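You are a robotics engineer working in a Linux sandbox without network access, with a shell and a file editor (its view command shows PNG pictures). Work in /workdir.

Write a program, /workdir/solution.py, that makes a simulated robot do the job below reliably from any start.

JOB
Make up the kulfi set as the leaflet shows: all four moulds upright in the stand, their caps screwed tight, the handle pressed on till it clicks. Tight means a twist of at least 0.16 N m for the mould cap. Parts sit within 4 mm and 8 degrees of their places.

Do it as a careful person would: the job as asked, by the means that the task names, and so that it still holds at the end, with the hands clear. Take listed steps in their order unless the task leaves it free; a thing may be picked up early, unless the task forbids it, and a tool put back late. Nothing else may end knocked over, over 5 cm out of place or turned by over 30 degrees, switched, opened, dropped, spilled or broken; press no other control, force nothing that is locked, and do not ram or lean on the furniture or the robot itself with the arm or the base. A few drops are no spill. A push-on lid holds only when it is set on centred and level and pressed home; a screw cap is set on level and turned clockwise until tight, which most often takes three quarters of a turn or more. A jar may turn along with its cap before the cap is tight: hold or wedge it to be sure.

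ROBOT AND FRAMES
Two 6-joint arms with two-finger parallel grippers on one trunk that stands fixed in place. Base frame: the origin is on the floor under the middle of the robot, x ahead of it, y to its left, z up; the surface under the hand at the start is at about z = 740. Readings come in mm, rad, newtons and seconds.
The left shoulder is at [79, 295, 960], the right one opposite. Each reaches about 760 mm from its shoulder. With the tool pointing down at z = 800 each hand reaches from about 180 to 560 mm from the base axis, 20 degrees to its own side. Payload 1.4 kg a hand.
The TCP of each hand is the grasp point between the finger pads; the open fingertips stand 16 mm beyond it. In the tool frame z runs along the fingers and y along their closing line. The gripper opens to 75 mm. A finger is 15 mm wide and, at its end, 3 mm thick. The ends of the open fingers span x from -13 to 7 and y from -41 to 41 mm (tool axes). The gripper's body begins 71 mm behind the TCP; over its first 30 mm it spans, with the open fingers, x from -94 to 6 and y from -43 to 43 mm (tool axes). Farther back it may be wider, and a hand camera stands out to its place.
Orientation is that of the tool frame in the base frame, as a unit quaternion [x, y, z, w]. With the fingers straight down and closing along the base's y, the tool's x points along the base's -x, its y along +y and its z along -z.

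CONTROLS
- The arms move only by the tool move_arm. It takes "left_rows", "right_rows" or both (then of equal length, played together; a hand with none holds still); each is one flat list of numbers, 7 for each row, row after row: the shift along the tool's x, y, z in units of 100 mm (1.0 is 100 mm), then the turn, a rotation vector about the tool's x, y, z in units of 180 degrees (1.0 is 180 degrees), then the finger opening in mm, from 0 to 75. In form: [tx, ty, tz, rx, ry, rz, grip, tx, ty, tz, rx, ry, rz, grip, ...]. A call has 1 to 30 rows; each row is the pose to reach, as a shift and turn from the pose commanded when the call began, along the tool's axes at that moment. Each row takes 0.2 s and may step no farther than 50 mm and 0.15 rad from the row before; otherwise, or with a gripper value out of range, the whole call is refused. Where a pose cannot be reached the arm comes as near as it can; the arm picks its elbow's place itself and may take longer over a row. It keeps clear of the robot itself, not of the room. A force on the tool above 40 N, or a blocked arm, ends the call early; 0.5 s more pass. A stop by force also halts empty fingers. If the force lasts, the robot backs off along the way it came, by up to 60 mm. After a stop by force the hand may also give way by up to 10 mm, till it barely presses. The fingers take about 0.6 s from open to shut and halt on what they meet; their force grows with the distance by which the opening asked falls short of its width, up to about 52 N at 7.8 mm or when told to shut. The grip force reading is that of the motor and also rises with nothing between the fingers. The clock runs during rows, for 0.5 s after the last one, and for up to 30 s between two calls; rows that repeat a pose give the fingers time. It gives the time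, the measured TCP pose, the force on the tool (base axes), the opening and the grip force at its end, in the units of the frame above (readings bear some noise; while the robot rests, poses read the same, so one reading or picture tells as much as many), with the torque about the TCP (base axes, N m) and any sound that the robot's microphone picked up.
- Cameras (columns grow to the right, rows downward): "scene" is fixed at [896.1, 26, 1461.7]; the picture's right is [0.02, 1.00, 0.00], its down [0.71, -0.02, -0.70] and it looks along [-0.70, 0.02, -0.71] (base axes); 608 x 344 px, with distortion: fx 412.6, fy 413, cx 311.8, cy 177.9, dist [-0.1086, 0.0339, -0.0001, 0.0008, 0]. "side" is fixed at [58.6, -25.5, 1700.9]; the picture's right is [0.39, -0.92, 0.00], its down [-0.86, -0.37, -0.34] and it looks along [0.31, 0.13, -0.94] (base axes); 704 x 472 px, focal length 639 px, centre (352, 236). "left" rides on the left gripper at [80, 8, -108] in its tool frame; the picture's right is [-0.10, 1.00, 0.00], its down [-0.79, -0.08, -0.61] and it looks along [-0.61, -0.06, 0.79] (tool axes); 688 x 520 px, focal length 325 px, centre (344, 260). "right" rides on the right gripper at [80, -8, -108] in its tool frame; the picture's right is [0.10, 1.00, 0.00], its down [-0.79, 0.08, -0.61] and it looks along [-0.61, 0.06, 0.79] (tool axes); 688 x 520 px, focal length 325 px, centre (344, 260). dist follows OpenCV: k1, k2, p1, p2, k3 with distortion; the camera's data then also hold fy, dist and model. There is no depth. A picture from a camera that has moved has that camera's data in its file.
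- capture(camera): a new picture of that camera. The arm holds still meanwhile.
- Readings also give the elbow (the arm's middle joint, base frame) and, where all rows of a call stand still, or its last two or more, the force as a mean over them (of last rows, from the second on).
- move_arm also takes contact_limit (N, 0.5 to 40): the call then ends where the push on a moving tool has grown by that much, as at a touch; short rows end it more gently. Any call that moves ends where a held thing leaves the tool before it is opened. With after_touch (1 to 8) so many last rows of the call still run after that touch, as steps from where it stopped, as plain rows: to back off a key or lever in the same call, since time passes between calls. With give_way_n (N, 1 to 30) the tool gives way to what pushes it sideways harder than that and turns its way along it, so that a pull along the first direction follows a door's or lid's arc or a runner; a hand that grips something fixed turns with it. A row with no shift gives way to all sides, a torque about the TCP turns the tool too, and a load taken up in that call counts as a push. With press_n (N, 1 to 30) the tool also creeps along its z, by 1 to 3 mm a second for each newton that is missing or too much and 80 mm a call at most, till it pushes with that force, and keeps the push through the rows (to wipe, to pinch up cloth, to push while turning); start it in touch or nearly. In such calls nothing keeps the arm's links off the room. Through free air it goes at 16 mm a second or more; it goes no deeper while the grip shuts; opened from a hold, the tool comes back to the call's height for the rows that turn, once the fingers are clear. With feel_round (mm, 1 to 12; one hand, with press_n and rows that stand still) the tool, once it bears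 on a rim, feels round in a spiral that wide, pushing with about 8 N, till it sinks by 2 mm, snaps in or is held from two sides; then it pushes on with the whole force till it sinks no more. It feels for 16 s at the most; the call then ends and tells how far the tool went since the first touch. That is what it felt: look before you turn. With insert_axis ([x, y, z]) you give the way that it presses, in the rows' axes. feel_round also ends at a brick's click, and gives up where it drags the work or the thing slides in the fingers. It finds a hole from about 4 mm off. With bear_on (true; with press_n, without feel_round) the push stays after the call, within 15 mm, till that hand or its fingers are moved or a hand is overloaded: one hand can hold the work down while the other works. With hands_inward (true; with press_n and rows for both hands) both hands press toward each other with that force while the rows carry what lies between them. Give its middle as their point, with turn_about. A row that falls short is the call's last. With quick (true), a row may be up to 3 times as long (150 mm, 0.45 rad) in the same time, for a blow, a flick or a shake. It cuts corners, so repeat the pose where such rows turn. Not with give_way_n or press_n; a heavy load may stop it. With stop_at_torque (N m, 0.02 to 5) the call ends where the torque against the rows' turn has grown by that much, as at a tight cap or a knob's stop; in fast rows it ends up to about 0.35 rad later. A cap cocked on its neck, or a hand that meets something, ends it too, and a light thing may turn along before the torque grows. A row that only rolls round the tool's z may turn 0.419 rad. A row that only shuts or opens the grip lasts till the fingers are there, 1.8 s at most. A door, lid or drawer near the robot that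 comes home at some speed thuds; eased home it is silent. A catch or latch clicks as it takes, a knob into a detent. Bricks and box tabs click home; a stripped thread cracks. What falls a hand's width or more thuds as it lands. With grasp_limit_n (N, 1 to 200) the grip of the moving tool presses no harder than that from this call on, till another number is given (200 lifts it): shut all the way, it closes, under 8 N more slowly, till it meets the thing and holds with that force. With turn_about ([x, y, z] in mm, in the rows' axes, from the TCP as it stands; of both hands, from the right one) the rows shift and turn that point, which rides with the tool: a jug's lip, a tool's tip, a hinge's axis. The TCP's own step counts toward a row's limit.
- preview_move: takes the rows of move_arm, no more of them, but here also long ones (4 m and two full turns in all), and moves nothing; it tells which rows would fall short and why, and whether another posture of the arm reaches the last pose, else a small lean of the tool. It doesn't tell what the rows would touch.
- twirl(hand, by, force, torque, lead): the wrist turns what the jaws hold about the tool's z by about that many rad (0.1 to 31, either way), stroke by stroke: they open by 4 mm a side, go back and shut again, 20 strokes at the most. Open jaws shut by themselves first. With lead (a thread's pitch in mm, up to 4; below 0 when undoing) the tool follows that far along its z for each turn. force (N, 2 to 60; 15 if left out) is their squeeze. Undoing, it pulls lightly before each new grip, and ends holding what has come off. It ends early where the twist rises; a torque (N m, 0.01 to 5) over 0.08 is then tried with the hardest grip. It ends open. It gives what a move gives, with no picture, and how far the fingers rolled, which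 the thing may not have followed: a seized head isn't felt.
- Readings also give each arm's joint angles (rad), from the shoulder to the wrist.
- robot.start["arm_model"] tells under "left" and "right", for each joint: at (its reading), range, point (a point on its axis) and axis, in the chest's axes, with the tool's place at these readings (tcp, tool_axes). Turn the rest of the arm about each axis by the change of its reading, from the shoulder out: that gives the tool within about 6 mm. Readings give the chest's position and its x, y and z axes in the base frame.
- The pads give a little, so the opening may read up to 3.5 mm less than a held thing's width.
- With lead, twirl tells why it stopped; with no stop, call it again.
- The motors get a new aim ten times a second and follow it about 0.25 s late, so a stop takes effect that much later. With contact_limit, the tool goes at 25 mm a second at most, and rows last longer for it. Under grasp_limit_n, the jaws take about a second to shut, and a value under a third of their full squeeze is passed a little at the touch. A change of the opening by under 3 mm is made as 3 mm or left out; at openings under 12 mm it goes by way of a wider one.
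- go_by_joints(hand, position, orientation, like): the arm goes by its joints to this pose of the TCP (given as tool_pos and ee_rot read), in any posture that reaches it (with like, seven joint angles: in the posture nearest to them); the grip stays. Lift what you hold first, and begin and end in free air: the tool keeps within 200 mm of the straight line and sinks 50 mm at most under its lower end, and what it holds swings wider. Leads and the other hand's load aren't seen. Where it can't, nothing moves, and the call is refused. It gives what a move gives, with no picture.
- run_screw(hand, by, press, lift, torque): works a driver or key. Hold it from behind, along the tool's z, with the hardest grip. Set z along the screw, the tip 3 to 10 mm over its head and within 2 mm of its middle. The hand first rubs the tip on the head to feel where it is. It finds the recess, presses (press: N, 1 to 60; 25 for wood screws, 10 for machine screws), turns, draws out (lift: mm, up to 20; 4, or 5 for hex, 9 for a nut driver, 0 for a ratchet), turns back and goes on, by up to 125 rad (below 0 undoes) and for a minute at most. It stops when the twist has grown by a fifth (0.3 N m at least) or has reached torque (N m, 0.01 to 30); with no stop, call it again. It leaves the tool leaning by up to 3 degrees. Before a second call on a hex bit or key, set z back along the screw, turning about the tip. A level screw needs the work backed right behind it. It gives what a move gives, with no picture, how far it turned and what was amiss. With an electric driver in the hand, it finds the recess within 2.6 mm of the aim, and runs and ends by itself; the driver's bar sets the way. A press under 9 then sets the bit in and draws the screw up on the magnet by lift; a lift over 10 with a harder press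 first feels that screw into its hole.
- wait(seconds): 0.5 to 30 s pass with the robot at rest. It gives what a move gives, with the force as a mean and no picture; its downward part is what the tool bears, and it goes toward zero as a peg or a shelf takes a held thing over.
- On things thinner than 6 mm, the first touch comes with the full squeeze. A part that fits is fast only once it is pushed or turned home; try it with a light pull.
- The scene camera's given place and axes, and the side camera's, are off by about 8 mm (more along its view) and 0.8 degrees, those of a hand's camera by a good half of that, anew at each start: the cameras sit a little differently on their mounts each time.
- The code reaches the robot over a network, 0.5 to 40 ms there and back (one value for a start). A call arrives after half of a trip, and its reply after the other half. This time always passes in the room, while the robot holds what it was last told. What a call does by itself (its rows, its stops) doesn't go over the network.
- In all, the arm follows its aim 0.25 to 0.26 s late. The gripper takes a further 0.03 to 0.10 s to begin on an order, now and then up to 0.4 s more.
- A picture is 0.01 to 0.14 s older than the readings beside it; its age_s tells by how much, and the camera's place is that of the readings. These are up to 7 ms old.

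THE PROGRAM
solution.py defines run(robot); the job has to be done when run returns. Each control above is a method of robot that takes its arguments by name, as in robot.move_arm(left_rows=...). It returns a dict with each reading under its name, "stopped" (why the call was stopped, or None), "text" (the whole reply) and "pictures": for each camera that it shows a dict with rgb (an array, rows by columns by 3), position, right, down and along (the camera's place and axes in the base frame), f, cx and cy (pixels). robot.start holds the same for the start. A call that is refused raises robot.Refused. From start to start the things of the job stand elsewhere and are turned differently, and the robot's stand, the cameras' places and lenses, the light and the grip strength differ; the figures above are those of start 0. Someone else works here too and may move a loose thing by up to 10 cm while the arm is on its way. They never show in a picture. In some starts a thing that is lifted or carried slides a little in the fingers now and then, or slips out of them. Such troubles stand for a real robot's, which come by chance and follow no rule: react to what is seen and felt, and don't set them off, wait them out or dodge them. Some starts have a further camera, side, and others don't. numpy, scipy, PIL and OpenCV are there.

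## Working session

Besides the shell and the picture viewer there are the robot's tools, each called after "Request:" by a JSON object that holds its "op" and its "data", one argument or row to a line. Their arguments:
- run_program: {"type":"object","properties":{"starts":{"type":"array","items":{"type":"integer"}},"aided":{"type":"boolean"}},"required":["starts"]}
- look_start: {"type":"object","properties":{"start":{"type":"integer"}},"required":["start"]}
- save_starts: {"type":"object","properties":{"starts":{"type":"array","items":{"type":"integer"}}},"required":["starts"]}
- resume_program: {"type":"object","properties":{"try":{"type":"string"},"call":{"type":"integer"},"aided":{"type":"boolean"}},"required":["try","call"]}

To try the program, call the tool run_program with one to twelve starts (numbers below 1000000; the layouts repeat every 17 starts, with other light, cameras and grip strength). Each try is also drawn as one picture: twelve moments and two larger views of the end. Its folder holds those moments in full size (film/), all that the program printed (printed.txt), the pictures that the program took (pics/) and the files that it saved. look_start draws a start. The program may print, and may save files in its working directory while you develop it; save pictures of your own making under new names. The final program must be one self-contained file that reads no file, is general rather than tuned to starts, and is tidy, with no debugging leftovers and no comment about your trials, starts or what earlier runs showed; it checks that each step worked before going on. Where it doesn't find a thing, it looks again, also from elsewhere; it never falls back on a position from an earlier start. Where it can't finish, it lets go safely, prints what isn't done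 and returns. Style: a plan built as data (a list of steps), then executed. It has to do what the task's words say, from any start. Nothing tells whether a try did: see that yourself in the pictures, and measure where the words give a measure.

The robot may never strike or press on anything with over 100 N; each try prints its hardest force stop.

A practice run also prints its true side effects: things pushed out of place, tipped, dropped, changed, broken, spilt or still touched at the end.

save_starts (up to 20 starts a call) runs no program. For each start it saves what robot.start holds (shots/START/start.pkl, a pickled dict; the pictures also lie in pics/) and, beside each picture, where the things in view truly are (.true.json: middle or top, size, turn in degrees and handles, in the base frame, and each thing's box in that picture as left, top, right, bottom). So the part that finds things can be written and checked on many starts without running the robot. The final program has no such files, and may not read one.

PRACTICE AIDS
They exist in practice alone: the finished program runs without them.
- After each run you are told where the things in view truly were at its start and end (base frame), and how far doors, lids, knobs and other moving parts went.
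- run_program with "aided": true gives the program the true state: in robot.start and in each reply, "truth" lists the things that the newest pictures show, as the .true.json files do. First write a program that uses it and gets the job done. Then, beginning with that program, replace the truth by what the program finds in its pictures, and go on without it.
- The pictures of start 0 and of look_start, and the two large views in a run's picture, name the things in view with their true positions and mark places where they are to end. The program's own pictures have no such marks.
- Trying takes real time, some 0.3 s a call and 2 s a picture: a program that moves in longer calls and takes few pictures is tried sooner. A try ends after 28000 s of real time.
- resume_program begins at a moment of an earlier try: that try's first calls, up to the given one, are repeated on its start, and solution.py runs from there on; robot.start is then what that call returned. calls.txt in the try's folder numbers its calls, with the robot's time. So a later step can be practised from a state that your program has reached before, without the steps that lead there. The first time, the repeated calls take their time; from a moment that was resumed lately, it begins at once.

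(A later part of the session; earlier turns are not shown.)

```bash
cd /workdir && cat src/40_arm.py src/60_workplace.py
```

```text
# ---------------------------------------------------------------- an arm and its camera

OPEN = 75.0
ROW_MM, ROW_RAD, MOST_ROWS = 40.0, 0.13, 28
# A small, dying tremor that leaves each joint in the middle of its friction.
TREMOR = np.outer([(1 - i / 10) * (-1) ** i for i in range(10)], [7, 14, -14, 14, 10, 10]) * 1e-3
MOST_TRIM = 0.03


class Failed(Exception):
    """A step did not work out."""


def camera_mount(side):
    axes = [[-0.0975 * side, -0.7869, -0.6093], [0.9952, -0.0773 * side, -0.0594 * side], [0, -0.6122, 0.7906]]
    return pose(Rotation.from_matrix(axes).as_matrix(), (79.5, 7.8 * side, -108.2))


class Arm:
    """Moves one arm in true, calibrated poses and takes pictures with its camera.

    The joints are soft springs with friction: trim is how far their aims lie beyond the posture
    that is wanted. held is a part, posed in the tool's frame. Both arms share the newest reply.
    """

    def __init__(self, robot, name, reply):
        self.robot, self.name, self.side, self.reply = robot, name, SIDES[name], reply
        self.forget()
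        self.command, self.trim, self.grip, self.held = self.read_pose(), np.zeros(6), OPEN, None

    def forget(self):
        """Drops the calibration."""
        self.error, self.error_covariance = ERROR_MEAN, np.diag(ERROR_SPREAD**2)
        self.mount, self.sightings = camera_mount(self.side), []

    # readings
    def reading(self, key):
        return np.array(self.reply[f"{self.name}_{key}"], float)

    def read_pose(self):
        T = forward(self.side, self.reading("joint angles")[[0, 1, 3, 4, 5, 6]])[0]
        return pose(T[:3, :3], self.reading("tool_pos"))

    def joints(self):
        return inverse(self.side, self.read_pose())[0]

    def opening(self):
        return float(self.reading("grip_width"))

    def tool(self, q=None):
        return true_tool(self.side, self.joints() if q is None else q, self.error)

    def holding(self):
        """Where the held part is, in the base frame."""
        return self.tool() @ self.held.pose

    def balls(self, q, opening):
        """Centres and radii of balls that cover the hand, the wrist and the forearm at these joints."""
        _, (_, elbow, forearm, wrist), pitch = forward(self.side, q)
        hand = hand_balls(self.side, round(opening))
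        links = np.array([wrist, wrist - 45 * pitch[:, 0], *np.linspace(forearm, elbow, 4)])
        return np.vstack([apply(self.tool(q), hand[:, :3]), links]), np.r_[hand[:, 3], [45] * len(links)]

    def gap_to(self, other, q, other_q=None):
        """The gap between this arm and the other one, at these joints. Fingers may come nearer to fingers."""
        here, radii = self.balls(q, self.grip)
        there, others = other.balls(other.joints() if other_q is None else other_q, other.grip)
        return (cdist(here, there) - radii[:, None] - others + 10 * np.outer(radii == 0, others == 0)).min()

    def solve(self, T, rounds=3):
        """The joint readings at which the tool truly is at T, and the room left to the limits."""
        aim = T
        for _ in range(rounds):
            q = inverse(self.side, aim)[0]
            aim = forward(self.side, q)[0] @ inv(self.tool(q)) @ T
        return inverse(self.side, aim)

    # motion
    def send(self, aims, **options):
        """Plays poses (as the joints read them) as rows."""
        for first in range(0, len(aims), MOST_ROWS):
            part = aims[first:first + MOST_ROWS]
            steps = [untwist(inv(self.command) @ T) for T in part]
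            rows = [float(v) for s in steps for v in (*s[:3] / 100, *s[3:] / np.pi, self.grip)]
            self.reply.update(self.robot.move_arm(**{f"{self.name}_rows": rows}, **options))
            trouble = self.reply["stopped"] or ("out of reach" if "out of reach" in self.reply["text"] else None)
            if trouble:
                self.command, self.trim = self.read_pose(), np.zeros(6)
                self.reply.update({f"{name} is lost": True for name in SIDES})
                raise Failed(f"the {self.name} arm stopped: {trouble}")
            self.command = part[-1]

    def play(self, postures, mm=ROW_MM, rad=ROW_RAD, rest=0):
        """Moves the aim straight from posture to posture in short enough rows, then rests for some rows."""
        rows, last = [], self.command
        for aim in (forward(self.side, q)[0] for q in postures):
            step = untwist(inv(last) @ aim)
            n = max(1, int(np.ceil(max(norm(step[:3]) / mm, norm(step[3:]) / rad))))
            rows += [last @ twist(step * (i + 1) / n) for i in range(n)]
            last = aim
        self.send(rows + [last] * rest)

    def aim_for(self, T, force=(0, 0, 0)):
        """The joints' aims that bring the tool to a true pose and make it push there with a force."""
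        q, room = self.solve(T)
        if room < 0:
            raise Failed(f"the {self.name} arm cannot reach {T[:3, 3].round()}")
        return q + self.trim + deflection(self.side, q, force)

    def line(self, *goals, force=(0, 0, 0), **pace):
        """Moves the tool in straight lines through true poses."""
        self.play([self.aim_for(T, force) for T in goals], **pace)

    def follow(self, path):
        """Moves through postures, straight in joint space."""
        self.trim = np.zeros(6)
        self.play(between([self.joints()] + path, 0.11), mm=46, rad=0.145, rest=1)

    def tremble(self, T, force=(0, 0, 0)):
        aim = self.aim_for(T, force)
        self.play([aim, *(aim + TREMOR), aim], mm=12, rest=1)

    def settle(self, T, within=0.8, tries=3):
        """Moves gently to T and works the joints' friction out. Tells how far off the tool still rests."""
        for _ in range(tries):
            self.tremble(T)
            off = norm((self.tool() - T)[:3, 3])
            if off < within:
                break
            self.trim = np.clip(self.trim + 0.7 * (self.solve(T)[0] - self.joints()), -MOST_TRIM, MOST_TRIM)
        return off

    def regain(self):
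        """After a stop, which leaves the commanded pose unknown, commands the pose that the arm has."""
        if self.reply.pop(f"{self.name} is lost", False):
            T = self.read_pose()
            self.reply.update(self.robot.go_by_joints(
                hand=self.name, position=T[:3, 3].tolist(), orientation=Rotation.from_matrix(T[:3, :3]).as_quat().tolist(),
                like=self.reading("joint angles").tolist()))
            self.command, self.trim = T, np.zeros(6)

    def set_grip(self, opening, squeeze=200):
        self.grip = float(opening)
        self.send([self.command] * 3, grasp_limit_n=squeeze)

    # camera
    def look(self):
        picture = Picture(self.robot.capture(camera=self.name)["pictures"][self.name], on_hand=True)
        picture.camera = self.tool() @ self.mount
        picture.own_parts = gripper_parts(inv(self.mount), self.opening())
        return picture

    def fit_mount(self, pictures):
        """Tells the tool's errors from the camera mount's, which sightings only give together, by the fingers' outline."""
        both = twist(self.error[12:18]) @ self.mount
        likely = inv(twist(ERROR_MEAN[12:18])) @ both
        layout = lambda x: [gripper_parts(inv(likely @ twist(x)), self.opening(), 1)] * len(pictures)
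        self.mount = likely @ twist(Fit(pictures, layout, [1.0] * 3 + [0.003] * 3, (8, 5, 3, 3)).x)
        self.error[12:18] = untwist(both @ inv(self.mount))

    def camera_doubt(self, q):
        """Covariance of the camera's pose at these joints, in its own frame."""
        base = inv(self.tool(q) @ self.mount)
        J = np.array([untwist(base @ true_tool(self.side, q, self.error + d) @ self.mount) * 100
                      for d in np.diag(ERROR_SPREAD / 100)]).T / ERROR_SPREAD
        return J @ self.error_covariance @ J.T + np.diag([0.7] * 3 + [0.002] * 3) ** 2

    def add_sighting(self, camera, covariance):
        """Notes the measured pose of the camera with the arm as it stands."""
        floor = np.diag([0.4] * 3 + [0.0015] * 3) ** 2
        self.sightings.append((self.joints(), inv(camera), np.linalg.inv(np.linalg.cholesky(covariance + floor))))

    def fit_errors(self):
        def misses(z):
            error = ERROR_MEAN + z * ERROR_SPREAD
            return np.concatenate([z] + [white @ untwist(seen @ true_tool(self.side, q, error) @ self.mount)
                                         for q, seen, white in self.sightings])

        result = least_squares(misses, (self.error - ERROR_MEAN) / ERROR_SPREAD, loss="soft_l1", f_scale=2.0, max_nfev=12)
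        self.error = ERROR_MEAN + result.x * ERROR_SPREAD
        self.error_covariance = np.linalg.inv(result.jac.T @ result.jac) * np.outer(ERROR_SPREAD, ERROR_SPREAD)


# ---------------------------------------------------------------- getting about and looking

COUNTS = {CAP: 4, HANDLE: 1, MOULD: 4}
PLACES = [(shape, ring) for shape in (MOULD, CAP) for ring in range(4)] + [(HANDLE, None)]
SIGHT_LINES = unit([(0, -0.38, 1), (0, -0.1, 1), (0.55, -0.25, 1), (-0.55, -0.25, 1)])
SURVEYS = [[(-40, 80), (-20, 260), (100, 170)], [(-120, 150), (40, 20), (120, 320), (-90, 360)]]
LEVEL = (8, 8, 1.0, 0.006, 0.006, 0.2)
ANYHOW = (8, 8, 8, 0.25, 0.25, 0.25)
SLIPS = np.array([(0, 0, 0, 0, a, 0) for a in (0.12, -0.12, 0.27, -0.27)]
                 + [(x, 0, z, 0, 0, 0) for x, z in ((6, 0), (-6, 0), (0, 6), (0, -6))])


def good(fit):
    return fit.share > 0.5 and fit.found > 12


def peak(layer):
    return MAP[np.unravel_index(layer.argmax(), layer.shape)][:2]


class Workplace:
    """Moves the two arms about the table, one at a time, and keeps track of what is on it."""

    def __init__(self, robot):
        self.robot, self.world = robot, None
        reply = dict(robot.start)
        self.arms = [Arm(robot, name, reply) for name in SIDES]
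        self.calibrated = self.surveyed = self.inspected = False

    def other(self, arm):
        return self.arms[arm is self.arms[0]]

    # getting about
    def park(self, *arms):
        for arm in arms or self.arms:
            goal = inverse(arm.side, pose(rz(arm.side * 40 * DEG) @ DOWN, (245, arm.side * 470, 1000)))[0]
            if abs(arm.joints() - goal).max() > 0.1:
                arm.follow(self.world.route(arm, goal, self.other(arm)) if self.world else [goal])

    def travel(self, arm, T, alone=True):
        if alone:
            self.park(self.other(arm))
        q, room = arm.solve(T)
        if room < 0:
            raise Failed(f"the {arm.name} arm cannot reach {T[:3, 3].round()}")
        arm.follow(self.world.route(arm, q, self.other(arm)))

    def viewpoints(self, arm, point, distance, pitches, rolls=(0,), lines=SIGHT_LINES, yaws=(0, -30, 30)):
        """Tool poses, well clear of everything, that put a point into the free half of the hand's picture."""
        out = point - arm_base(arm.side)
        for line, yaw, pitch, roll in itertools.product(lines, yaws, pitches, rolls):
            R = rz(np.arctan2(out[1], out[0]) + yaw * DEG) @ ry(-pitch * DEG) @ DOWN @ rz(roll * DEG)
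            T = pose(R, point - R @ apply(arm.mount, line * distance))
            q, room = arm.solve(T, 1)
            if room > 0.2 and T[2, 3] > BOARD_Z + 95 and self.world.clearance(arm, q, OPEN) > 35:
                yield T

    def view(self, arm, point, distance):
        """Takes a picture of a point from as steeply above as the arm can."""
        for pitch in (-10, 0, 12, 25, 40, -25):
            for T in self.viewpoints(arm, point, distance, [pitch], lines=SIGHT_LINES[:1]):
                self.travel(arm, T)
                return [self.look(arm)]
        return []

    def fit_held(self, pictures, arm):
        """Fits what a hand holds, which may have slid or swung in the fingers."""
        held = arm.held
        fit_from = lambda slip: fit_body(pictures, held.shape, arm.tool() @ twist(slip) @ held.pose,
                                         [4] * 3 + [0.12] * 3, self.world.backdrop(), (14, 8, 4, 3))
        fit = fit_from(np.zeros(6))
        if fit.share < 0.85:
            slipped = max(map(fit_from, SLIPS), key=lambda fit: fit.found)
            fit = slipped if slipped.found > 1.08 * fit.found else fit
        if not good(fit):
            raise Failed(f"the {held.shape.name} is not in the fingers as it should be")
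        held.pose = inv(arm.tool()) @ fit.pose

    def look(self, arm):
        """A picture from the hand, in which what the hand holds is measured afresh."""
        picture = arm.look()
        if arm.held:
            self.fit_held([picture], arm)
            picture.own_parts.append((arm.held.shape, inv(arm.mount) @ arm.held.pose, 0))
        return picture

    def watch(self, worker, yaws=(0, -30, 30)):
        """A picture of the stand from the other hand, which keeps clear of the working one."""
        arm, point = self.other(worker), apply(self.world.stand.pose, (0, 0, RING_TOP))
        views = itertools.chain(*(self.viewpoints(arm, point, distance, (30, 40, 20), lines=SIGHT_LINES[:1], yaws=[yaw])
                                  for yaw in yaws for distance in (320, 380, 440)))
        for goal in (arm.solve(T)[0] for T in views):
            if all(arm.gap_to(worker, q) > 60 for q in between([arm.joints(), goal], 0.15)):
                break
        else:
            raise Failed(f"the {arm.name} arm has no room to watch")
        if abs(arm.joints() - goal).max() > 0.1:
            arm.follow([goal])
        picture, hand = arm.look(), gripper_parts(worker.tool(), worker.opening())
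        picture.own_parts = in_view(picture, ([(worker.held.shape, worker.holding(), 0)] if worker.held else []) + hand)
        return picture

    def pinpoint(self, worker):
        """Measures the held part against the stand itself, in pictures from two sides by the other hand."""
        world = self.world
        pictures = [self.watch(worker, way * np.array([40, 25, 10, -5]) + 10 * worker.side) for way in (1, -1)]
        self.relocate(pictures[-1], world.stand)
        for picture in pictures:
            fit = fit_body([picture], STAND, world.stand.pose, [3] * 3 + [0.015] * 3, world.backdrop(world.stand))
            picture.camera = world.stand.pose @ inv(fit.pose) @ picture.camera
            del picture.own_parts[0]
        self.fit_held(pictures, worker)

    # calibration
    def overview(self):
        """The poses of the board and the stand, from the fixed camera, itself fitted to the robot's bar."""
        picture = Picture(self.robot.capture(camera="scene")["pictures"]["scene"], on_hand=False)
        felt = cv2.blur(picture.from_above(picture.colours[GREEN], BOARD_Z), (2 * BOARD_HALF[::-1] / CELL).astype(int),
                        borderType=cv2.BORDER_CONSTANT)
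        board = fit_body([picture], BOARD, shift(*peak(felt), BOARD_Z), (15, 15, 0.1, 1e-4, 1e-4, 0.1),
                         [(TABLE, np.eye(4), 0)], (16, 8, 4, 3)).pose
        stand = self.find_stand([picture], World(board, board))
        if felt.max() < 0.25 or stand is None:
            raise Failed("the kit board and the stand do not show in the scene camera")

        def poses(x):
            both = nudge(board, np.r_[x[6:8], 0, 0, 0, x[8]])
            return both, nudge(both @ inv(board) @ stand, np.r_[x[9:11], 0, 0, 0, x[11]])

        def layout(x):
            bodies = [(BAR, np.eye(4), 1), (TABLE, np.eye(4), 0), *zip((BOARD, STAND), poses(x), (1, 1))]
            return [in_view(picture, bodies, picture.camera @ twist(x[:6]))]

        spread = [6, 6, 10] + [0.012] * 3 + [20, 20, 0.03, 4, 4, 0.02]
        return poses(Fit([picture], layout, spread, (14, 10, 6, 4, 3, 3)).x)

    def calibrate(self):
        """Measures each arm's errors against the stand, which has to stay put meanwhile."""
        self.park()
        self.world = World(*self.overview())
        for arm in self.arms:
            self.calibrate_arm(arm)
        self.park()
        if norm(self.overview()[1][:3, 3] - self.world.stand.pose[:3, 3]) > 4:
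            raise Failed("the stand has moved during the calibration")
        self.calibrated = True

    def calibrate_arm(self, arm):
        arm.forget()
        middle, pictures = self.world.stand.middle(), []
        views = [*self.viewpoints(arm, middle, 220, (-20, 0, 22), (-90, -40, 0, 40, 90)),
                 *self.viewpoints(arm, middle, 300, (-12, 12), (-70, 0, 70)),
                 *self.viewpoints(arm, middle, 240, (42, 58))]
        views = views[::1 + len(views) // 100]
        postures = [arm.solve(T, 1)[0] for T in views]
        doubt = lambda q: np.diag(arm.camera_doubt(q)) @ ([1] * 3 + [200**2] * 3)
        for _ in range(min(14, len(views))):
            rating = [doubt(q) if pictures else T[2, 3] - 200 * strain(arm, T) for q, T in zip(postures, views)]
            index = int(np.argmax(rating))
            postures.pop(index)
            self.travel(arm, views.pop(index))
            pictures.append(self.sight_stand(arm))
            if len(arm.sightings) == 9:
                return arm.fit_mount(pictures[:6])
        raise Failed(f"the {arm.name} camera does not see the stand well enough")

    def sight_stand(self, arm):
        """Measures the camera's pose from its picture of the stand, and refits the arm's errors."""
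        picture = arm.look()
        bodies = [(STAND, self.world.stand.pose, 1)] + self.world.backdrop(self.world.stand)
        root = 3 * np.linalg.cholesky(arm.camera_doubt(arm.joints()))
        layout = lambda x: [in_view(picture, bodies, picture.camera @ twist(root @ x))]
        fit = Fit([picture], layout, np.ones(6), (14, 8, 4, 3))
        if fit.share < 0.75:
            right, down = picture.displacement(layout(np.zeros(6))[0], ORANGE) / picture.focal
            start = np.linalg.solve(root, (0, 0, 0, down, -right, 0))
            fit = max(fit, Fit([picture], layout, np.ones(6), (24, 16, 12, 8, 4, 3), start), key=lambda f: f.found)
        if fit.share > 0.6 and fit.found > 80:
            arm.add_sighting(picture.camera @ twist(root @ fit.x), root @ fit.covariance @ root.T)
            arm.fit_errors()
        return picture

    # finding things
    def find_stand(self, pictures, world):
        """The stand's pose, turned as nearly as may be as it was; None if it does not show."""
        orange = np.max([picture.from_above(picture.colours[ORANGE], BOARD_Z + 15) for picture in pictures], 0)
        orange *= apply(inv(world.board.pose), MAP)[..., 0] < BOARD_HALF[0] + 40
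        xy, best = peak(cv2.GaussianBlur(orange * (world.beyond_board(MAP) < 100), (0, 0), 45 / CELL)), None
        pictures = sorted(pictures, key=lambda picture: norm(picture.camera[:2, 3] - xy))[:4]
        for offset in (0, 0), (-22, 0), (22, 0), (0, 22), (0, -22):
            for turn in np.array([0, 18, -18, 36, -36]) * DEG:
                trial = World(world.board.pose, world.stand.pose)
                trial.fitted = {place: Part(part.shape, part.pose) for place, part in world.fitted.items()}
                trial.move(trial.stand, lying(STAND, xy + offset, heading(world.stand.pose) + turn))
                fit = fit_body(pictures, STAND, trial.stand.pose, (15, 15, 0.1, 1e-4, 1e-4, 0.15),
                               trial.backdrop(trial.stand), (16, 14, 8, 5, 3, 3))
                best = max(best or fit, fit, key=lambda f: f.found)
            if best.share > 0.7:
                break
        if not world.fitted and best.share < 0.7 and len(pictures) > 1:
            best = fit_body(pictures, STAND, best.pose, ANYHOW, world.backdrop(world.stand), (16, 12, 8, 5, 3, 3))
        return best.pose if good(best) else None

    def refit(self, pictures, part, spread, spans=(16, 8, 4, 3)):
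        """Corrects a part's pose from pictures. Tells whether it showed where it was thought to be."""
        fit = fit_body(pictures, part.shape, part.pose, spread, self.world.backdrop(part), spans)
        if good(fit):
            self.world.move(part, fit.pose)
        return good(fit)

    def fit_loose(self, pictures, shape, T, *without):
        """Fits a loose part near pose T as lying flat and, where that is in doubt, as propped up in any way."""
        world, backdrop, middle = self.world, self.world.backdrop(*without), apply(T, shape.centre)
        turn = heading(T, 2 if RESTING[shape][0] else 0)
        flat = fit_body(pictures, shape, lying(shape, middle[:2], turn, world.floor(middle)), LEVEL, backdrop)
        starts = [T, flat.pose]
        if -0.5 * shape.radius < world.beyond_board(middle) < shape.radius + 5:
            outward = unit([world.beyond_board(middle + step) - world.beyond_board(middle) for step in np.eye(3)])
            starts.append(nudge(lying(shape, middle[:2], turn), np.r_[-3 * UP, 0.35 * np.cross(UP, outward)], shape.centre))
        elif flat.share > 0.65 and angle(T[:3, 2], flat.pose[:3, 2]) < 15 * DEG:
            return flat
        propped = max((fit_body(pictures, shape, start, ANYHOW, backdrop, (16, 12, 8, 5, 3, 3)) for start in starts),
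                      key=lambda fit: fit.found)
        skin = apply(propped.pose, shape.points)
        propped.pose = raised(propped.pose, np.clip((world.floor(skin, -3) - skin[:, 2]).max(), 0, 4))
        return propped if propped.found > 1.12 * flat.found else flat

    def relocate(self, picture, part):
        """Corrects the pose of a loose part or the stand from a close picture, or fails if it has gone."""
        world = self.world
        if part is world.stand and world.fitted:
            world.move(part, lying(STAND, part.pose[:2, 3], heading(part.pose)))
            fit = fit_body([picture], STAND, part.pose, LEVEL, world.backdrop(part))
        else:
            fit = self.fit_loose([picture], part.shape, part.pose, part)
        if not good(fit):
            raise Failed(f"the {part.shape.name} is not where it was")
        world.move(part, fit.pose)

    def evidence(self, pictures, shape):
        """How well the pictures agree that something unknown of this shape's colour fills each cell over the table."""
        world = self.world
        known = [(BAR, np.eye(4), 0)] + [(part.shape, part.pose, 0) for part in world.parts()]
        cells = MAP[:, :, None] + np.outer(LAYERS, UP)
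        shown, telling = np.sum([picture.votes(known, shape.colour, cells.reshape(len(MAP), -1, 3)) for picture in pictures], 0)
        short_of_leaflet = ramp(apply(inv(world.board.pose), cells)[..., 0] - BOARD_HALF[0], 150, 20)
        return ramp(shown / np.maximum(telling, 2), 0.4, 0.9).reshape(cells.shape[:3]) * short_of_leaflet

    def find_loose(self, pictures):
        """Finds the parts that are not on the stand. Tells whether all of them showed."""
        world = self.world
        world.loose = []
        for shape, count in COUNTS.items():
            missing = lambda: count > sum(part.shape is shape for part in world.parts())
            for T in itertools.islice(search(self.evidence(pictures, shape), shape), 12) if missing() else []:
                middle = apply(T, shape.centre)
                if missing() and all(norm(part.middle() - middle) > 30 for part in world.loose):
                    nearest = sorted(pictures, key=lambda picture: norm(picture.camera[:2, 3] - middle[:2]))[:4]
                    flipped = nudge(T, np.r_[0, 0, 0, np.pi * T[:3, 0]], shape.centre)
                    fit = max((self.fit_loose(nearest, shape, start) for start in ((T,) if shape is CAP else (T, flipped))),
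                              key=lambda f: f.found)
                    if good(fit) and fit.share > 0.55:
                        world.loose.append(Part(shape, fit.pose))
        return len(world.loose) + len(world.fitted) == len(PLACES)

    def find_fitted(self, pictures):
        """Brings up to date which parts sit on the stand. A cap hides its mould, but tells that it is there."""
        world = self.world
        for shape, ring in reversed(PLACES):
            part = world.fitted.pop((shape, ring), None) or Part(shape, world.seat(shape, ring))
            if (CAP, ring) in world.fitted or presence(pictures, shape, part.pose, world.backdrop()) > 0.6:
                world.fitted[shape, ring] = part

    def survey(self):
        """Looks over the table and finds everything; if something is missing, from more places."""
        world, pictures = self.world, []
        for points in SURVEYS:
            for arm in self.arms:
                arm.grip = OPEN
                for x, y in points:
                    pictures += self.view(arm, apply(world.board.pose, (x, arm.side * y, 0)), 320)
            world.loose = []
            self.refit(pictures, world.board, (10, 10, 0.1, 1e-4, 1e-4, 0.02))
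            if not self.refit(pictures, world.stand, LEVEL):
                stand = self.find_stand(pictures, world)
                if stand is None:
                    continue
                world.move(world.stand, stand)
            self.find_fitted(pictures)
            self.surveyed = True
            if self.find_loose(pictures):
                return
        if not self.surveyed:
            raise Failed("the stand is not to be seen")
```

```bash
cd /workdir && cat src/70_job.py src/90_run.py
```

```text
# ---------------------------------------------------------------- the steps of the job

EASY = 1.6
STAND_WEIGHT = 2.5 * UP
FLEX = 0.2
HOOK_TILT, HOOK_PULL, CAP_BORE = 15, 1.4, 20.4
# Screwing: the grasps on the mould and on its cap, the handiest first; the twist (N m) of a cap that still
# runs free, and by how much it has risen when the cap is well tight.
HOLDING, TURNING, SCREW_OPENING = grasps(68, 4, -66, -60, -54), grasps(11, 8, 33, 42, 50), 58
FREE_RUNNING, TIGHT, MOST_TURN = 0.08, 0.23, 1100 * DEG
PRESSING = grasps(HANDLE_LENGTH, 14, 0)[0] @ shift(1.5, 0, 0)

Stance = collections.namedtuple("Stance", "cost holder hold turning turns")


def cost_of(hold):
    return hold.cost if hold else np.inf


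def rolled(T, a):
    return T @ pose(rz(a), np.zeros(3))


def circling(T, radius):
    """Poses that wind out from T in a level spiral of two turns, and in again."""
    steps = np.linspace(0, 1, 21)[1:]
    sizes = radius * np.minimum(steps / 0.8, (1 - steps) / 0.2)
    return [shift(size * rz(4 * np.pi * step)[:, 0]) @ T for step, size in zip(steps, sizes)]


class Job(Workplace):
    """The steps. Each one checks its result and raises Failed if that is not as it should be."""

    # taking and leaving
    def take(self, part, plan):
        """Picks up a part with the Hold that plan() gives for it as it lies. Returns the arm that has it."""
        world, grip = self.world, GRIPS[part.shape]
        for _ in range(4):
            hold = plan()
            if not hold:
                raise Failed(f"no way to take the {part.shape.name} as it lies")
            arm, before = hold.arm, part.pose
            arm.grip = grip.opening
            self.travel(arm, backed(hold.pick))
            self.relocate(self.look(arm), part)
            pick = part.pose @ inv(before) @ hold.pick
            change = untwist(inv(hold.pick) @ pick)
            if norm(change[:3]) < 8 and norm(change[3:]) < 0.15 and world.risk(arm, [pick], grip.opening, [part]) < np.inf:
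                break
        else:
            raise Failed(f"the {part.shape.name} does not keep still")
        self.come_down(arm, pick)
        self.shut(arm, part.shape)
        arm.held = Part(part.shape, inv(arm.tool()) @ part.pose)
        if part in world.loose:
            world.loose.remove(part)
        return arm

    def approach(self, arm, goal):
        """Brings the hand before a pose on the stand, which goal() gives by the newest picture."""
        for _ in range(3):
            before = goal()
            self.travel(arm, backed(before))
            self.relocate(self.look(arm), self.world.stand)
            if norm((goal() - before)[:3, 3]) < 8:
                return
        raise Failed("the stand does not keep still")

    def come_down(self, arm, T):
        """Brings the open fingers down round something."""
        arm.settle(backed(T, 22), 2.0)
        if arm.settle(T, 1.2) > 3.5:
            raise Failed("the fingers came down on something")

    def shut(self, arm, shape):
        grip = GRIPS[shape]
        arm.set_grip(0, grip.squeeze)
        if not grip.widths[0] < arm.opening() < grip.widths[1]:
            raise Failed(f"the fingers shut on {arm.opening():.0f} mm, not on the {shape.name}")

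    def lift(self, arm, height=50):
        arm.line(backed(arm.tool(), height), mm=20, rest=1)
        self.look(arm)

    def let_go(self, arm, opening):
        """Takes the load off the arm, opens the fingers and draws them back."""
        T = arm.tool()
        arm.trim = np.zeros(6)
        arm.line(T, rest=1)
        arm.set_grip(opening)
        arm.held = None
        arm.line(backed(T), mm=20)

    def way_round(self, arm, goal, entry=0.0):
        """The best tool pose that puts the held part at a goal, or None."""
        return self.world.best_spin(arm, arm.held.shape, goal, inv(arm.held.pose), entry)[1]

    def put_down(self, arm, spots):
        """Sets the held part down at the first of these poses on the table that suits the way it is held."""
        shape = arm.held.shape
        for spot in spots:
            tool = self.way_round(arm, spot)
            if tool is not None:
                break
        else:
            raise Failed(f"there is nowhere to put the {shape.name} down")
        goal = lambda: aligned(tool, arm.held.pose, spot)
        self.travel(arm, raised(goal(), 35))
        with contextlib.suppress(Failed):
            self.look(arm)
        arm.settle(raised(goal(), 12), 1.2)
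        arm.line(goal(), force=-1.5 * UP, mm=5, rest=1)
        part = Part(shape, arm.holding())
        self.let_go(arm, GRIPS[shape].opening)
        self.world.loose.append(part)
        self.relocate(self.look(arm), part)

    def set_aside(self, part, onward=lambda spot: 0.0, shunned=None):
        """Moves a loose part to a free spot, where its onward way is easy. Tells whether there was one."""
        world, choice = self.world, GRIPS[part.shape].carrying
        if not world.transfer(self.arms, part, part.pose, choice):
            return False
        least, best, spots = np.inf, None, world.spots(part, shunned)[:80]
        for rank, spot in enumerate(spots):
            cost = 0.1 * rank + onward(spot) if 0.1 * rank < least else np.inf
            if cost < least:
                cost += cost_of(world.transfer(self.arms, part, spot, choice))
                least, best = min((least, best), (cost, spot), key=lambda option: option[0])
        if best is not None:
            arm = self.take(part, lambda: world.transfer(self.arms, part, best, choice))
            self.lift(arm)
            self.put_down(arm, [best] + spots)
        return best is not None

    def fetch(self, shape, ring):
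        """Picks up a part of this shape in a way that suits its place, first moving things if need be."""
        world = self.world
        for _ in range(4):
            costs = {part: cost_of(world.fitting(self.arms, part, ring)) for part in world.loose if part.shape is shape}
            if not costs:
                raise Failed(f"no loose {shape.name} is to be seen")
            easiest = min(costs, key=costs.get)
            if costs[easiest] > EASY and any(self.bring_nearer(part, ring) for part in costs):
                continue
            if costs[easiest] < np.inf:
                arm = self.take(easiest, lambda: world.fitting(self.arms, easiest, ring))
                self.lift(arm)
                return arm
            if not self.make_room(list(costs), 130):
                break
        raise Failed(f"no {shape.name} lies so that it can be taken")

    def make_room(self, parts, within):
        """Sets aside the loose part that crowds these parts most. Tells whether there was one."""
        crowding = lambda point: min(norm(point - part.middle()) for part in parts)
        others = sorted((other for other in self.world.loose if other not in parts), key=lambda other: crowding(other.middle()))
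        return any(self.set_aside(other, lambda spot: 0.0 if crowding(apply(spot, other.shape.centre)) > within else np.inf)
                   for other in others if crowding(other.middle()) < within)

    def bring_nearer(self, part, ring):
        def onward(spot):
            cost = cost_of(self.world.fitting(self.arms, part, ring, spot))
            return cost if cost < EASY - 0.3 else np.inf

        return self.set_aside(part, onward)

    # the stand
    def bring_stand(self):
        """Carries the stand to where both hands can work each ring."""
        world, stand = self.world, self.world.stand
        for place in world.work_places(self.arms)[:20:4]:
            if all(self.set_aside(part, shunned=place) for part in world.in_the_way(place)):
                break
        else:
            raise Failed("there is no room for the stand within reach")
        arm = self.take(stand, lambda: world.transfer(self.arms, stand, place, GRIPS[STAND].carrying))
        start, end = arm.tool(), place @ inv(arm.held.pose)
        arm.line(raised(start, 50), force=STAND_WEIGHT, mm=10)
        arm.line(raised(end, 50), raised(end, 14), force=STAND_WEIGHT, mm=15)
        arm.tremble(raised(end, 10), STAND_WEIGHT)
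        arm.line(end, force=-1.0 * UP, mm=4, rest=1)
        world.move(stand, arm.holding())
        self.let_go(arm, GRIPS[STAND].opening)
        self.relocate(self.look(arm), stand)

    # fitting parts
    def bring(self, shape, ring, height):
        """Fetches a part and holds it so high over the entry of its place.

        Returns the arm and a function that gives the tool's pose for any such height, by the newest pictures.
        """
        arm = self.fetch(shape, ring)
        tool = self.way_round(arm, self.world.seat(shape, ring), travel_in(shape))
        if tool is None:
            raise Failed(f"the {shape.name} sits awry in the fingers")
        over = lambda height: aligned(tool, arm.held.pose, raised(self.world.seat(shape, ring, ENTRY), height))
        self.travel(arm, over(height))
        return arm, over

    def sunk(self, arm, ring, force):
        """How far the held part has gone in past the entry of its place, while it is pushed with this force."""
        return self.world.seat(arm.held.shape, ring, ENTRY)[2, 3] - arm.holding()[2, 3] - FLEX * force

    def confirm(self, picture, shape, ring):
        """Checks that a part that was just let go stands in its place."""
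        world = self.world
        part = Part(shape, world.seat(shape, ring))
        if presence([picture], shape, part.pose, world.backdrop()) < 0.6:
            raise Failed(f"the {shape.name} is not in its place")
        world.fitted[shape, ring] = part

    def seat_mould(self):
        """Puts a mould into the empty ring that lies farthest from the left arm."""
        world, depth = self.world, ENTRY[MOULD] - HOME[MOULD]
        ring = max((ring for ring in range(4) if (MOULD, ring) not in world.fitted),
                   key=lambda ring: norm(world.seat(MOULD, ring)[:3, 3] - arm_base(1)))
        arm, over = self.bring(MOULD, ring, HOVER)
        self.look(arm)
        self.relocate(self.watch(arm), world.stand)
        for height in (8, -24):
            if arm.settle(over(height), 1.5) > 6:
                raise Failed("the mould does not enter its ring")
        for force, radius in ((2, 0), (3, 3), (4, 6)):
            arm.line(over(-depth), *(circling(over(-depth), radius) if radius else []), force=-force * UP, mm=6, rest=1)
            if self.sunk(arm, ring, force) > depth - 4:
                break
        else:
            raise Failed("the mould does not go down into its cup")
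        self.let_go(arm, 56)
        self.confirm(self.watch(arm), MOULD, ring)

    def hook_on(self, arm, T, out):
        """Gets a cap, level on the rim at tool pose T, over the neck, which has more play than the cap has room.

        The cap is tilted, its low edge draws the neck to the end of its play, and about that edge it is levelled.
        """
        at = lambda along, up, tilt: nudge(T, np.r_[along * out + up * UP, tilt * DEG * np.cross(UP, out)],
                                           arm.held.pose[:3, 3])
        arm.settle(at(4.5, 5, HOOK_TILT), 1.2)
        arm.line(at(4.5, -0.5, HOOK_TILT), at(-3, 0, HOOK_TILT), mm=3)
        arm.line(*[at(-3, CAP_BORE * np.sin(tilt * DEG) - 5, tilt) for tilt in (HOOK_TILT, HOOK_TILT, 10, 5, 0, -3)],
                 force=-HOOK_PULL * out, mm=4, rad=0.045)
        arm.line(at(-3, -7, -2), at(0, -8, 0), force=-5 * UP, mm=4, rad=0.03, rest=1)

    def set_cap(self, ring):
        """Sets a cap over a mould's neck, hooking it on the way round that turns the stand back to square."""
        world = self.world
        arm, over = self.bring(CAP, ring, 45)
        mould, seat = world.fitted[MOULD, ring], world.seat(CAP, ring)[:3, 3]
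        across = unit(np.cross(UP, seat - arm_base(arm.side)))
        across *= np.copysign(1, np.cross(seat - world.stand.middle(), across)[2] * skew(world.stand.pose))
        for out in (across, -across, across):
            picture = self.look(arm)
            self.relocate(picture, world.stand)
            mould.pose = world.seat(MOULD, ring)
            self.refit([picture], mould, (1.5, 1.5, 0.5, 0.03, 0.03, 1e-3), (8, 5, 3, 3))
            lean = apply(mould.pose, (0, 0, MOULD_LENGTH)) - world.seat(CAP, ring)[:3, 3]
            self.hook_on(arm, shift(*lean[:2], 0) @ over(0), out)
            self.look(arm)
            if self.sunk(arm, ring, 5) > 4.5:
                break
            arm.line(over(5), over(45), mm=10, rest=1)
        else:
            raise Failed("the cap does not go over the neck")
        self.let_go(arm, 60)
        self.confirm(self.look(arm), CAP, ring)

    # screwing
    def screw_stance(self, ring):
        """The best Stance for screwing a cap, with the hands leaning in from opposite sides; None if there is none."""
        world, stances = self.world, []
        own = [world.fitted[MOULD, ring], world.fitted[CAP, ring]]
        for holder, (rank, grasp), spin in itertools.product(self.arms, enumerate(HOLDING), np.arange(0, 360, 7.5) * DEG):
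            hold, turner = rolled(world.seat(MOULD, ring), spin) @ grasp, self.other(holder)
            cost = 0.15 * rank + world.risk(holder, [hold, backed(hold, 15), backed(hold)], SCREW_OPENING, own)
            for penalty, turning in enumerate(TURNING if cost < np.inf else []):
                def free(turn):
                    q, room = turner.solve(rolled(world.seat(CAP, ring), turn) @ turning, 1)
                    return (room > 0.12 and turner.gap_to(holder, q, holder.solve(hold, 1)[0]) > 11
                            and world.clearance(turner, q, SCREW_OPENING, without=own) > 6)

                for possible, turns in itertools.groupby(spin + np.arange(32, -33, -8) * DEG, free):
                    turns = list(turns)
                    if possible and len(turns) > 3:
                        stances.append(Stance(cost + 0.4 * penalty + 8 / len(turns), holder,
                                              rolled(np.eye(4), spin) @ grasp, turning, turns))
        return min(stances, key=lambda stance: stance.cost, default=None)

    def stroke(self, turner, at, turn, last, twists):
        """Turns the gripped cap from one angle to the last, in ever smaller steps as it bites. Tells whether it got tight.

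        twists gathers what is felt. Each arm's reading errs by its friction, the one up and the other down.
        """
        rise = 0.0
        while turn > last + DEG and rise < TIGHT:
            turn = max(turn - np.interp(rise, (0.06, 0.08, 0.17), (16, 8, 4)) * DEG, last)
            turner.line(at(turn), rad=0.1)
            twists.append((turner.reading("wrist_torque")[2] - self.other(turner).reading("wrist_torque")[2]) / 2)
            rise = twists[-1] - np.median(twists)
        return rise >= TIGHT

    def tighten_cap(self, ring):
        """One hand holds the mould; the other turns the cap clockwise, stroke by stroke, till it is tight."""
        world = self.world
        for arm in self.arms:
            arm.grip = SCREW_OPENING
        stance = self.screw_stance(ring)
        if not stance and self.make_room([world.fitted[CAP, ring]], 260):
            stance = self.screw_stance(ring)
        if not stance:
            raise Failed("the hands have no room round the mould")
        holder, turner = stance.holder, self.other(stance.holder)
        hold = lambda: world.seat(MOULD, ring) @ stance.hold
        self.approach(holder, hold)
        self.come_down(holder, hold())
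        self.shut(holder, MOULD)
        at = lambda turn: rolled(raised(world.seat(CAP, ring), 2), turn) @ stance.turning
        first, last = stance.turns[0], stance.turns[-1]
        middle, twists = at((first + last) / 2), [FREE_RUNNING] * 7
        self.travel(turner, backed(middle, 60), alone=False)
        self.come_down(turner, middle)
        for _ in range(int(MOST_TURN / (first - last))):
            turner.line(middle, at(first), rest=1)
            self.shut(turner, CAP)
            tight = self.stroke(turner, at, first, last, twists)
            turner.set_grip(SCREW_OPENING)
            if tight:
                break
        else:
            raise Failed("the cap does not get tight")
        turner.line(middle, backed(middle, 60), mm=20)
        self.let_go(holder, SCREW_OPENING)
        world.fitted[CAP, ring].home = True
        self.relocate(self.look(holder), world.stand)

    # the handle
    def find_peg(self, arm, T):
        """Lets the held handle bear lightly on the peg at tool pose T, and trembles and circles till it slips on."""
        arm.line(T, force=-1.5 * UP, mm=3, rest=1)
        for radius in (0, 0, 2.5, 5):
            if radius:
                arm.line(*circling(T, radius), force=-2 * UP, mm=6, rest=1)
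            else:
                arm.tremble(T, -2 * UP)
            if self.sunk(arm, None, 2) > 4:
                return True
        return False

    def set_handle(self):
        arm, over = self.bring(HANDLE, None, 60)
        for _ in range(3):
            arm.settle(over(60))
            self.pinpoint(arm)
            arm.settle(over(7), tries=4)
            if self.find_peg(arm, over(-2)):
                self.pinpoint(arm)
                if self.sunk(arm, None, 0) > 3.5:
                    break
            arm.line(raised(arm.tool(), 15), over(60), mm=10)
        else:
            raise Failed("the handle does not go onto its peg")
        self.let_go(arm, 46)
        self.confirm(self.watch(arm), HANDLE, None)

    def press_handle(self):
        """Presses on the handle's top with the shut fingertips, harder and harder till it clicks."""
        world, handle = self.world, self.world.fitted[HANDLE, None]
        options = {arm: world.best_spin(arm, HANDLE, world.seat(HANDLE, None), PRESSING, without=[handle]) for arm in self.arms}
        arm = min(options, key=lambda arm: options[arm][0])
        if options[arm][1] is None:
            raise Failed("no hand reaches the top of the handle")
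        on_stand = inv(world.stand.pose) @ options[arm][1]
        top = lambda: world.stand.pose @ on_stand
        arm.grip = 0.0
        self.approach(arm, top)
        arm.settle(raised(top(), 14), tries=4)
        arm.reply["heard"] = ""
        for force in (4, 10, 16, 22, 28, 33, 38):
            arm.line(raised(top(), 3), force=-force * UP, mm=8, rest=2)
            if any(sound in arm.reply["heard"] for sound in ("snap", "click")):
                handle.home = True
                break
        arm.line(top(), raised(top(), 20), backed(top()), mm=15, rest=1)
        if not handle.home:
            raise Failed("the handle does not click")

    def inspect(self):
        """Looks at the finished set from both sides. What is not in its place is no longer counted as fitted."""
        pictures = [picture for arm in self.arms for picture in self.view(arm, self.world.stand.middle(), 300)]
        if not self.refit(pictures, self.world.stand, LEVEL):
            raise Failed("the stand is not where it was")
        self.find_fitted(pictures)
        if len(self.world.fitted) < len(PLACES):
            raise Failed("a part is not in its place")
        self.inspected = True

    # after a mishap
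    def clear_hand(self, arm):
        """Gets a hand empty and clear. What it still holds is laid on the board."""
        held = arm.held
        if held and held.shape is not STAND and arm.opening() > GRIPS[held.shape].widths[0]:
            arm.line(raised(arm.tool(), 55), mm=15)
            self.put_down(arm, self.world.spots(Part(held.shape, arm.holding())))
        elif held and arm.opening() > GRIPS[held.shape].widths[0]:
            arm.line(raised(arm.tool(), BOARD_Z - arm.holding()[2, 3]), mm=5, rest=1)
            self.let_go(arm, GRIPS[STAND].opening)
        elif arm.tool()[2, 3] < BOARD_Z + 170:
            self.let_go(arm, np.clip(arm.opening() + 12, 30, OPEN) if arm.grip == 0 else arm.grip)
        arm.held = None

    def recover(self):
        """Leaves both hands empty and clear, the upper one first, and has the table looked over anew."""
        for arm in sorted(self.arms, key=lambda arm: -arm.tool()[2, 3]):
            if self.world:
                self.world.mishaps.append(arm.tool())
            for _ in range(3):
                with contextlib.suppress(Failed, self.robot.Refused):
                    arm.regain()
                    self.clear_hand(arm)
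                    break
        self.surveyed = False


# ---------------------------------------------------------------- the plan

Step = collections.namedtuple("Step", "title action arguments done most_tries", defaults=[6])


def has(job, place):
    return bool(job.world) and place in job.world.fitted


def is_home(job, place):
    return has(job, place) and job.world.fitted[place].home


def moulds_in(job):
    return sum(has(job, (MOULD, ring)) for ring in range(4))


def stand_in_reach(job):
    return bool(job.world) and (moulds_in(job) > 0 or misplacement(job.arms, job.world.stand.pose) < 1)


PLAN = [
    Step("calibrate the arms", Job.calibrate, (), lambda job: job.calibrated),
    Step("find the parts", Job.survey, (), lambda job: job.surveyed, 20),
    Step("bring the stand within reach", Job.bring_stand, (), stand_in_reach),
    *[Step(f"stand mould {n} upright", Job.seat_mould, (), lambda job, n=n: moulds_in(job) >= n) for n in (1, 2, 3, 4)],
    *[Step(f"set cap {n + 1} on", Job.set_cap, (n,), lambda job, n=n: has(job, (CAP, n))) for n in range(4)],
    *[Step(f"screw cap {n + 1} tight", Job.tighten_cap, (n,), lambda job, n=n: is_home(job, (CAP, n))) for n in range(4)],
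    Step("set the handle on", Job.set_handle, (), lambda job: has(job, (HANDLE, None))),
    Step("press the handle till it clicks", Job.press_handle, (), lambda job: is_home(job, (HANDLE, None))),
    Step("check the set", Job.inspect, (), lambda job: job.inspected),
]


def run(robot):
    """Does the first step that is not done, again and again. A step that fails is cleared up and tried anew."""
    job, tries = Job(robot), collections.Counter()
    while True:
        step = next((step for step in PLAN if not step.done(job)), None)
        if step is None or tries[step] >= step.most_tries:
            break
        tries[step] += 1
        try:
            step.action(job, *step.arguments)
        except (Failed, robot.Refused) as trouble:
            print(f"Could not {step.title}: {trouble}.")
            job.recover()
    with contextlib.suppress(Failed, robot.Refused):
        job.park()
    left = [step.title for step in PLAN if not step.done(job)]
    print("Not done: " + "; ".join(left) + "." if left else "The kulfi set is made up.")
```

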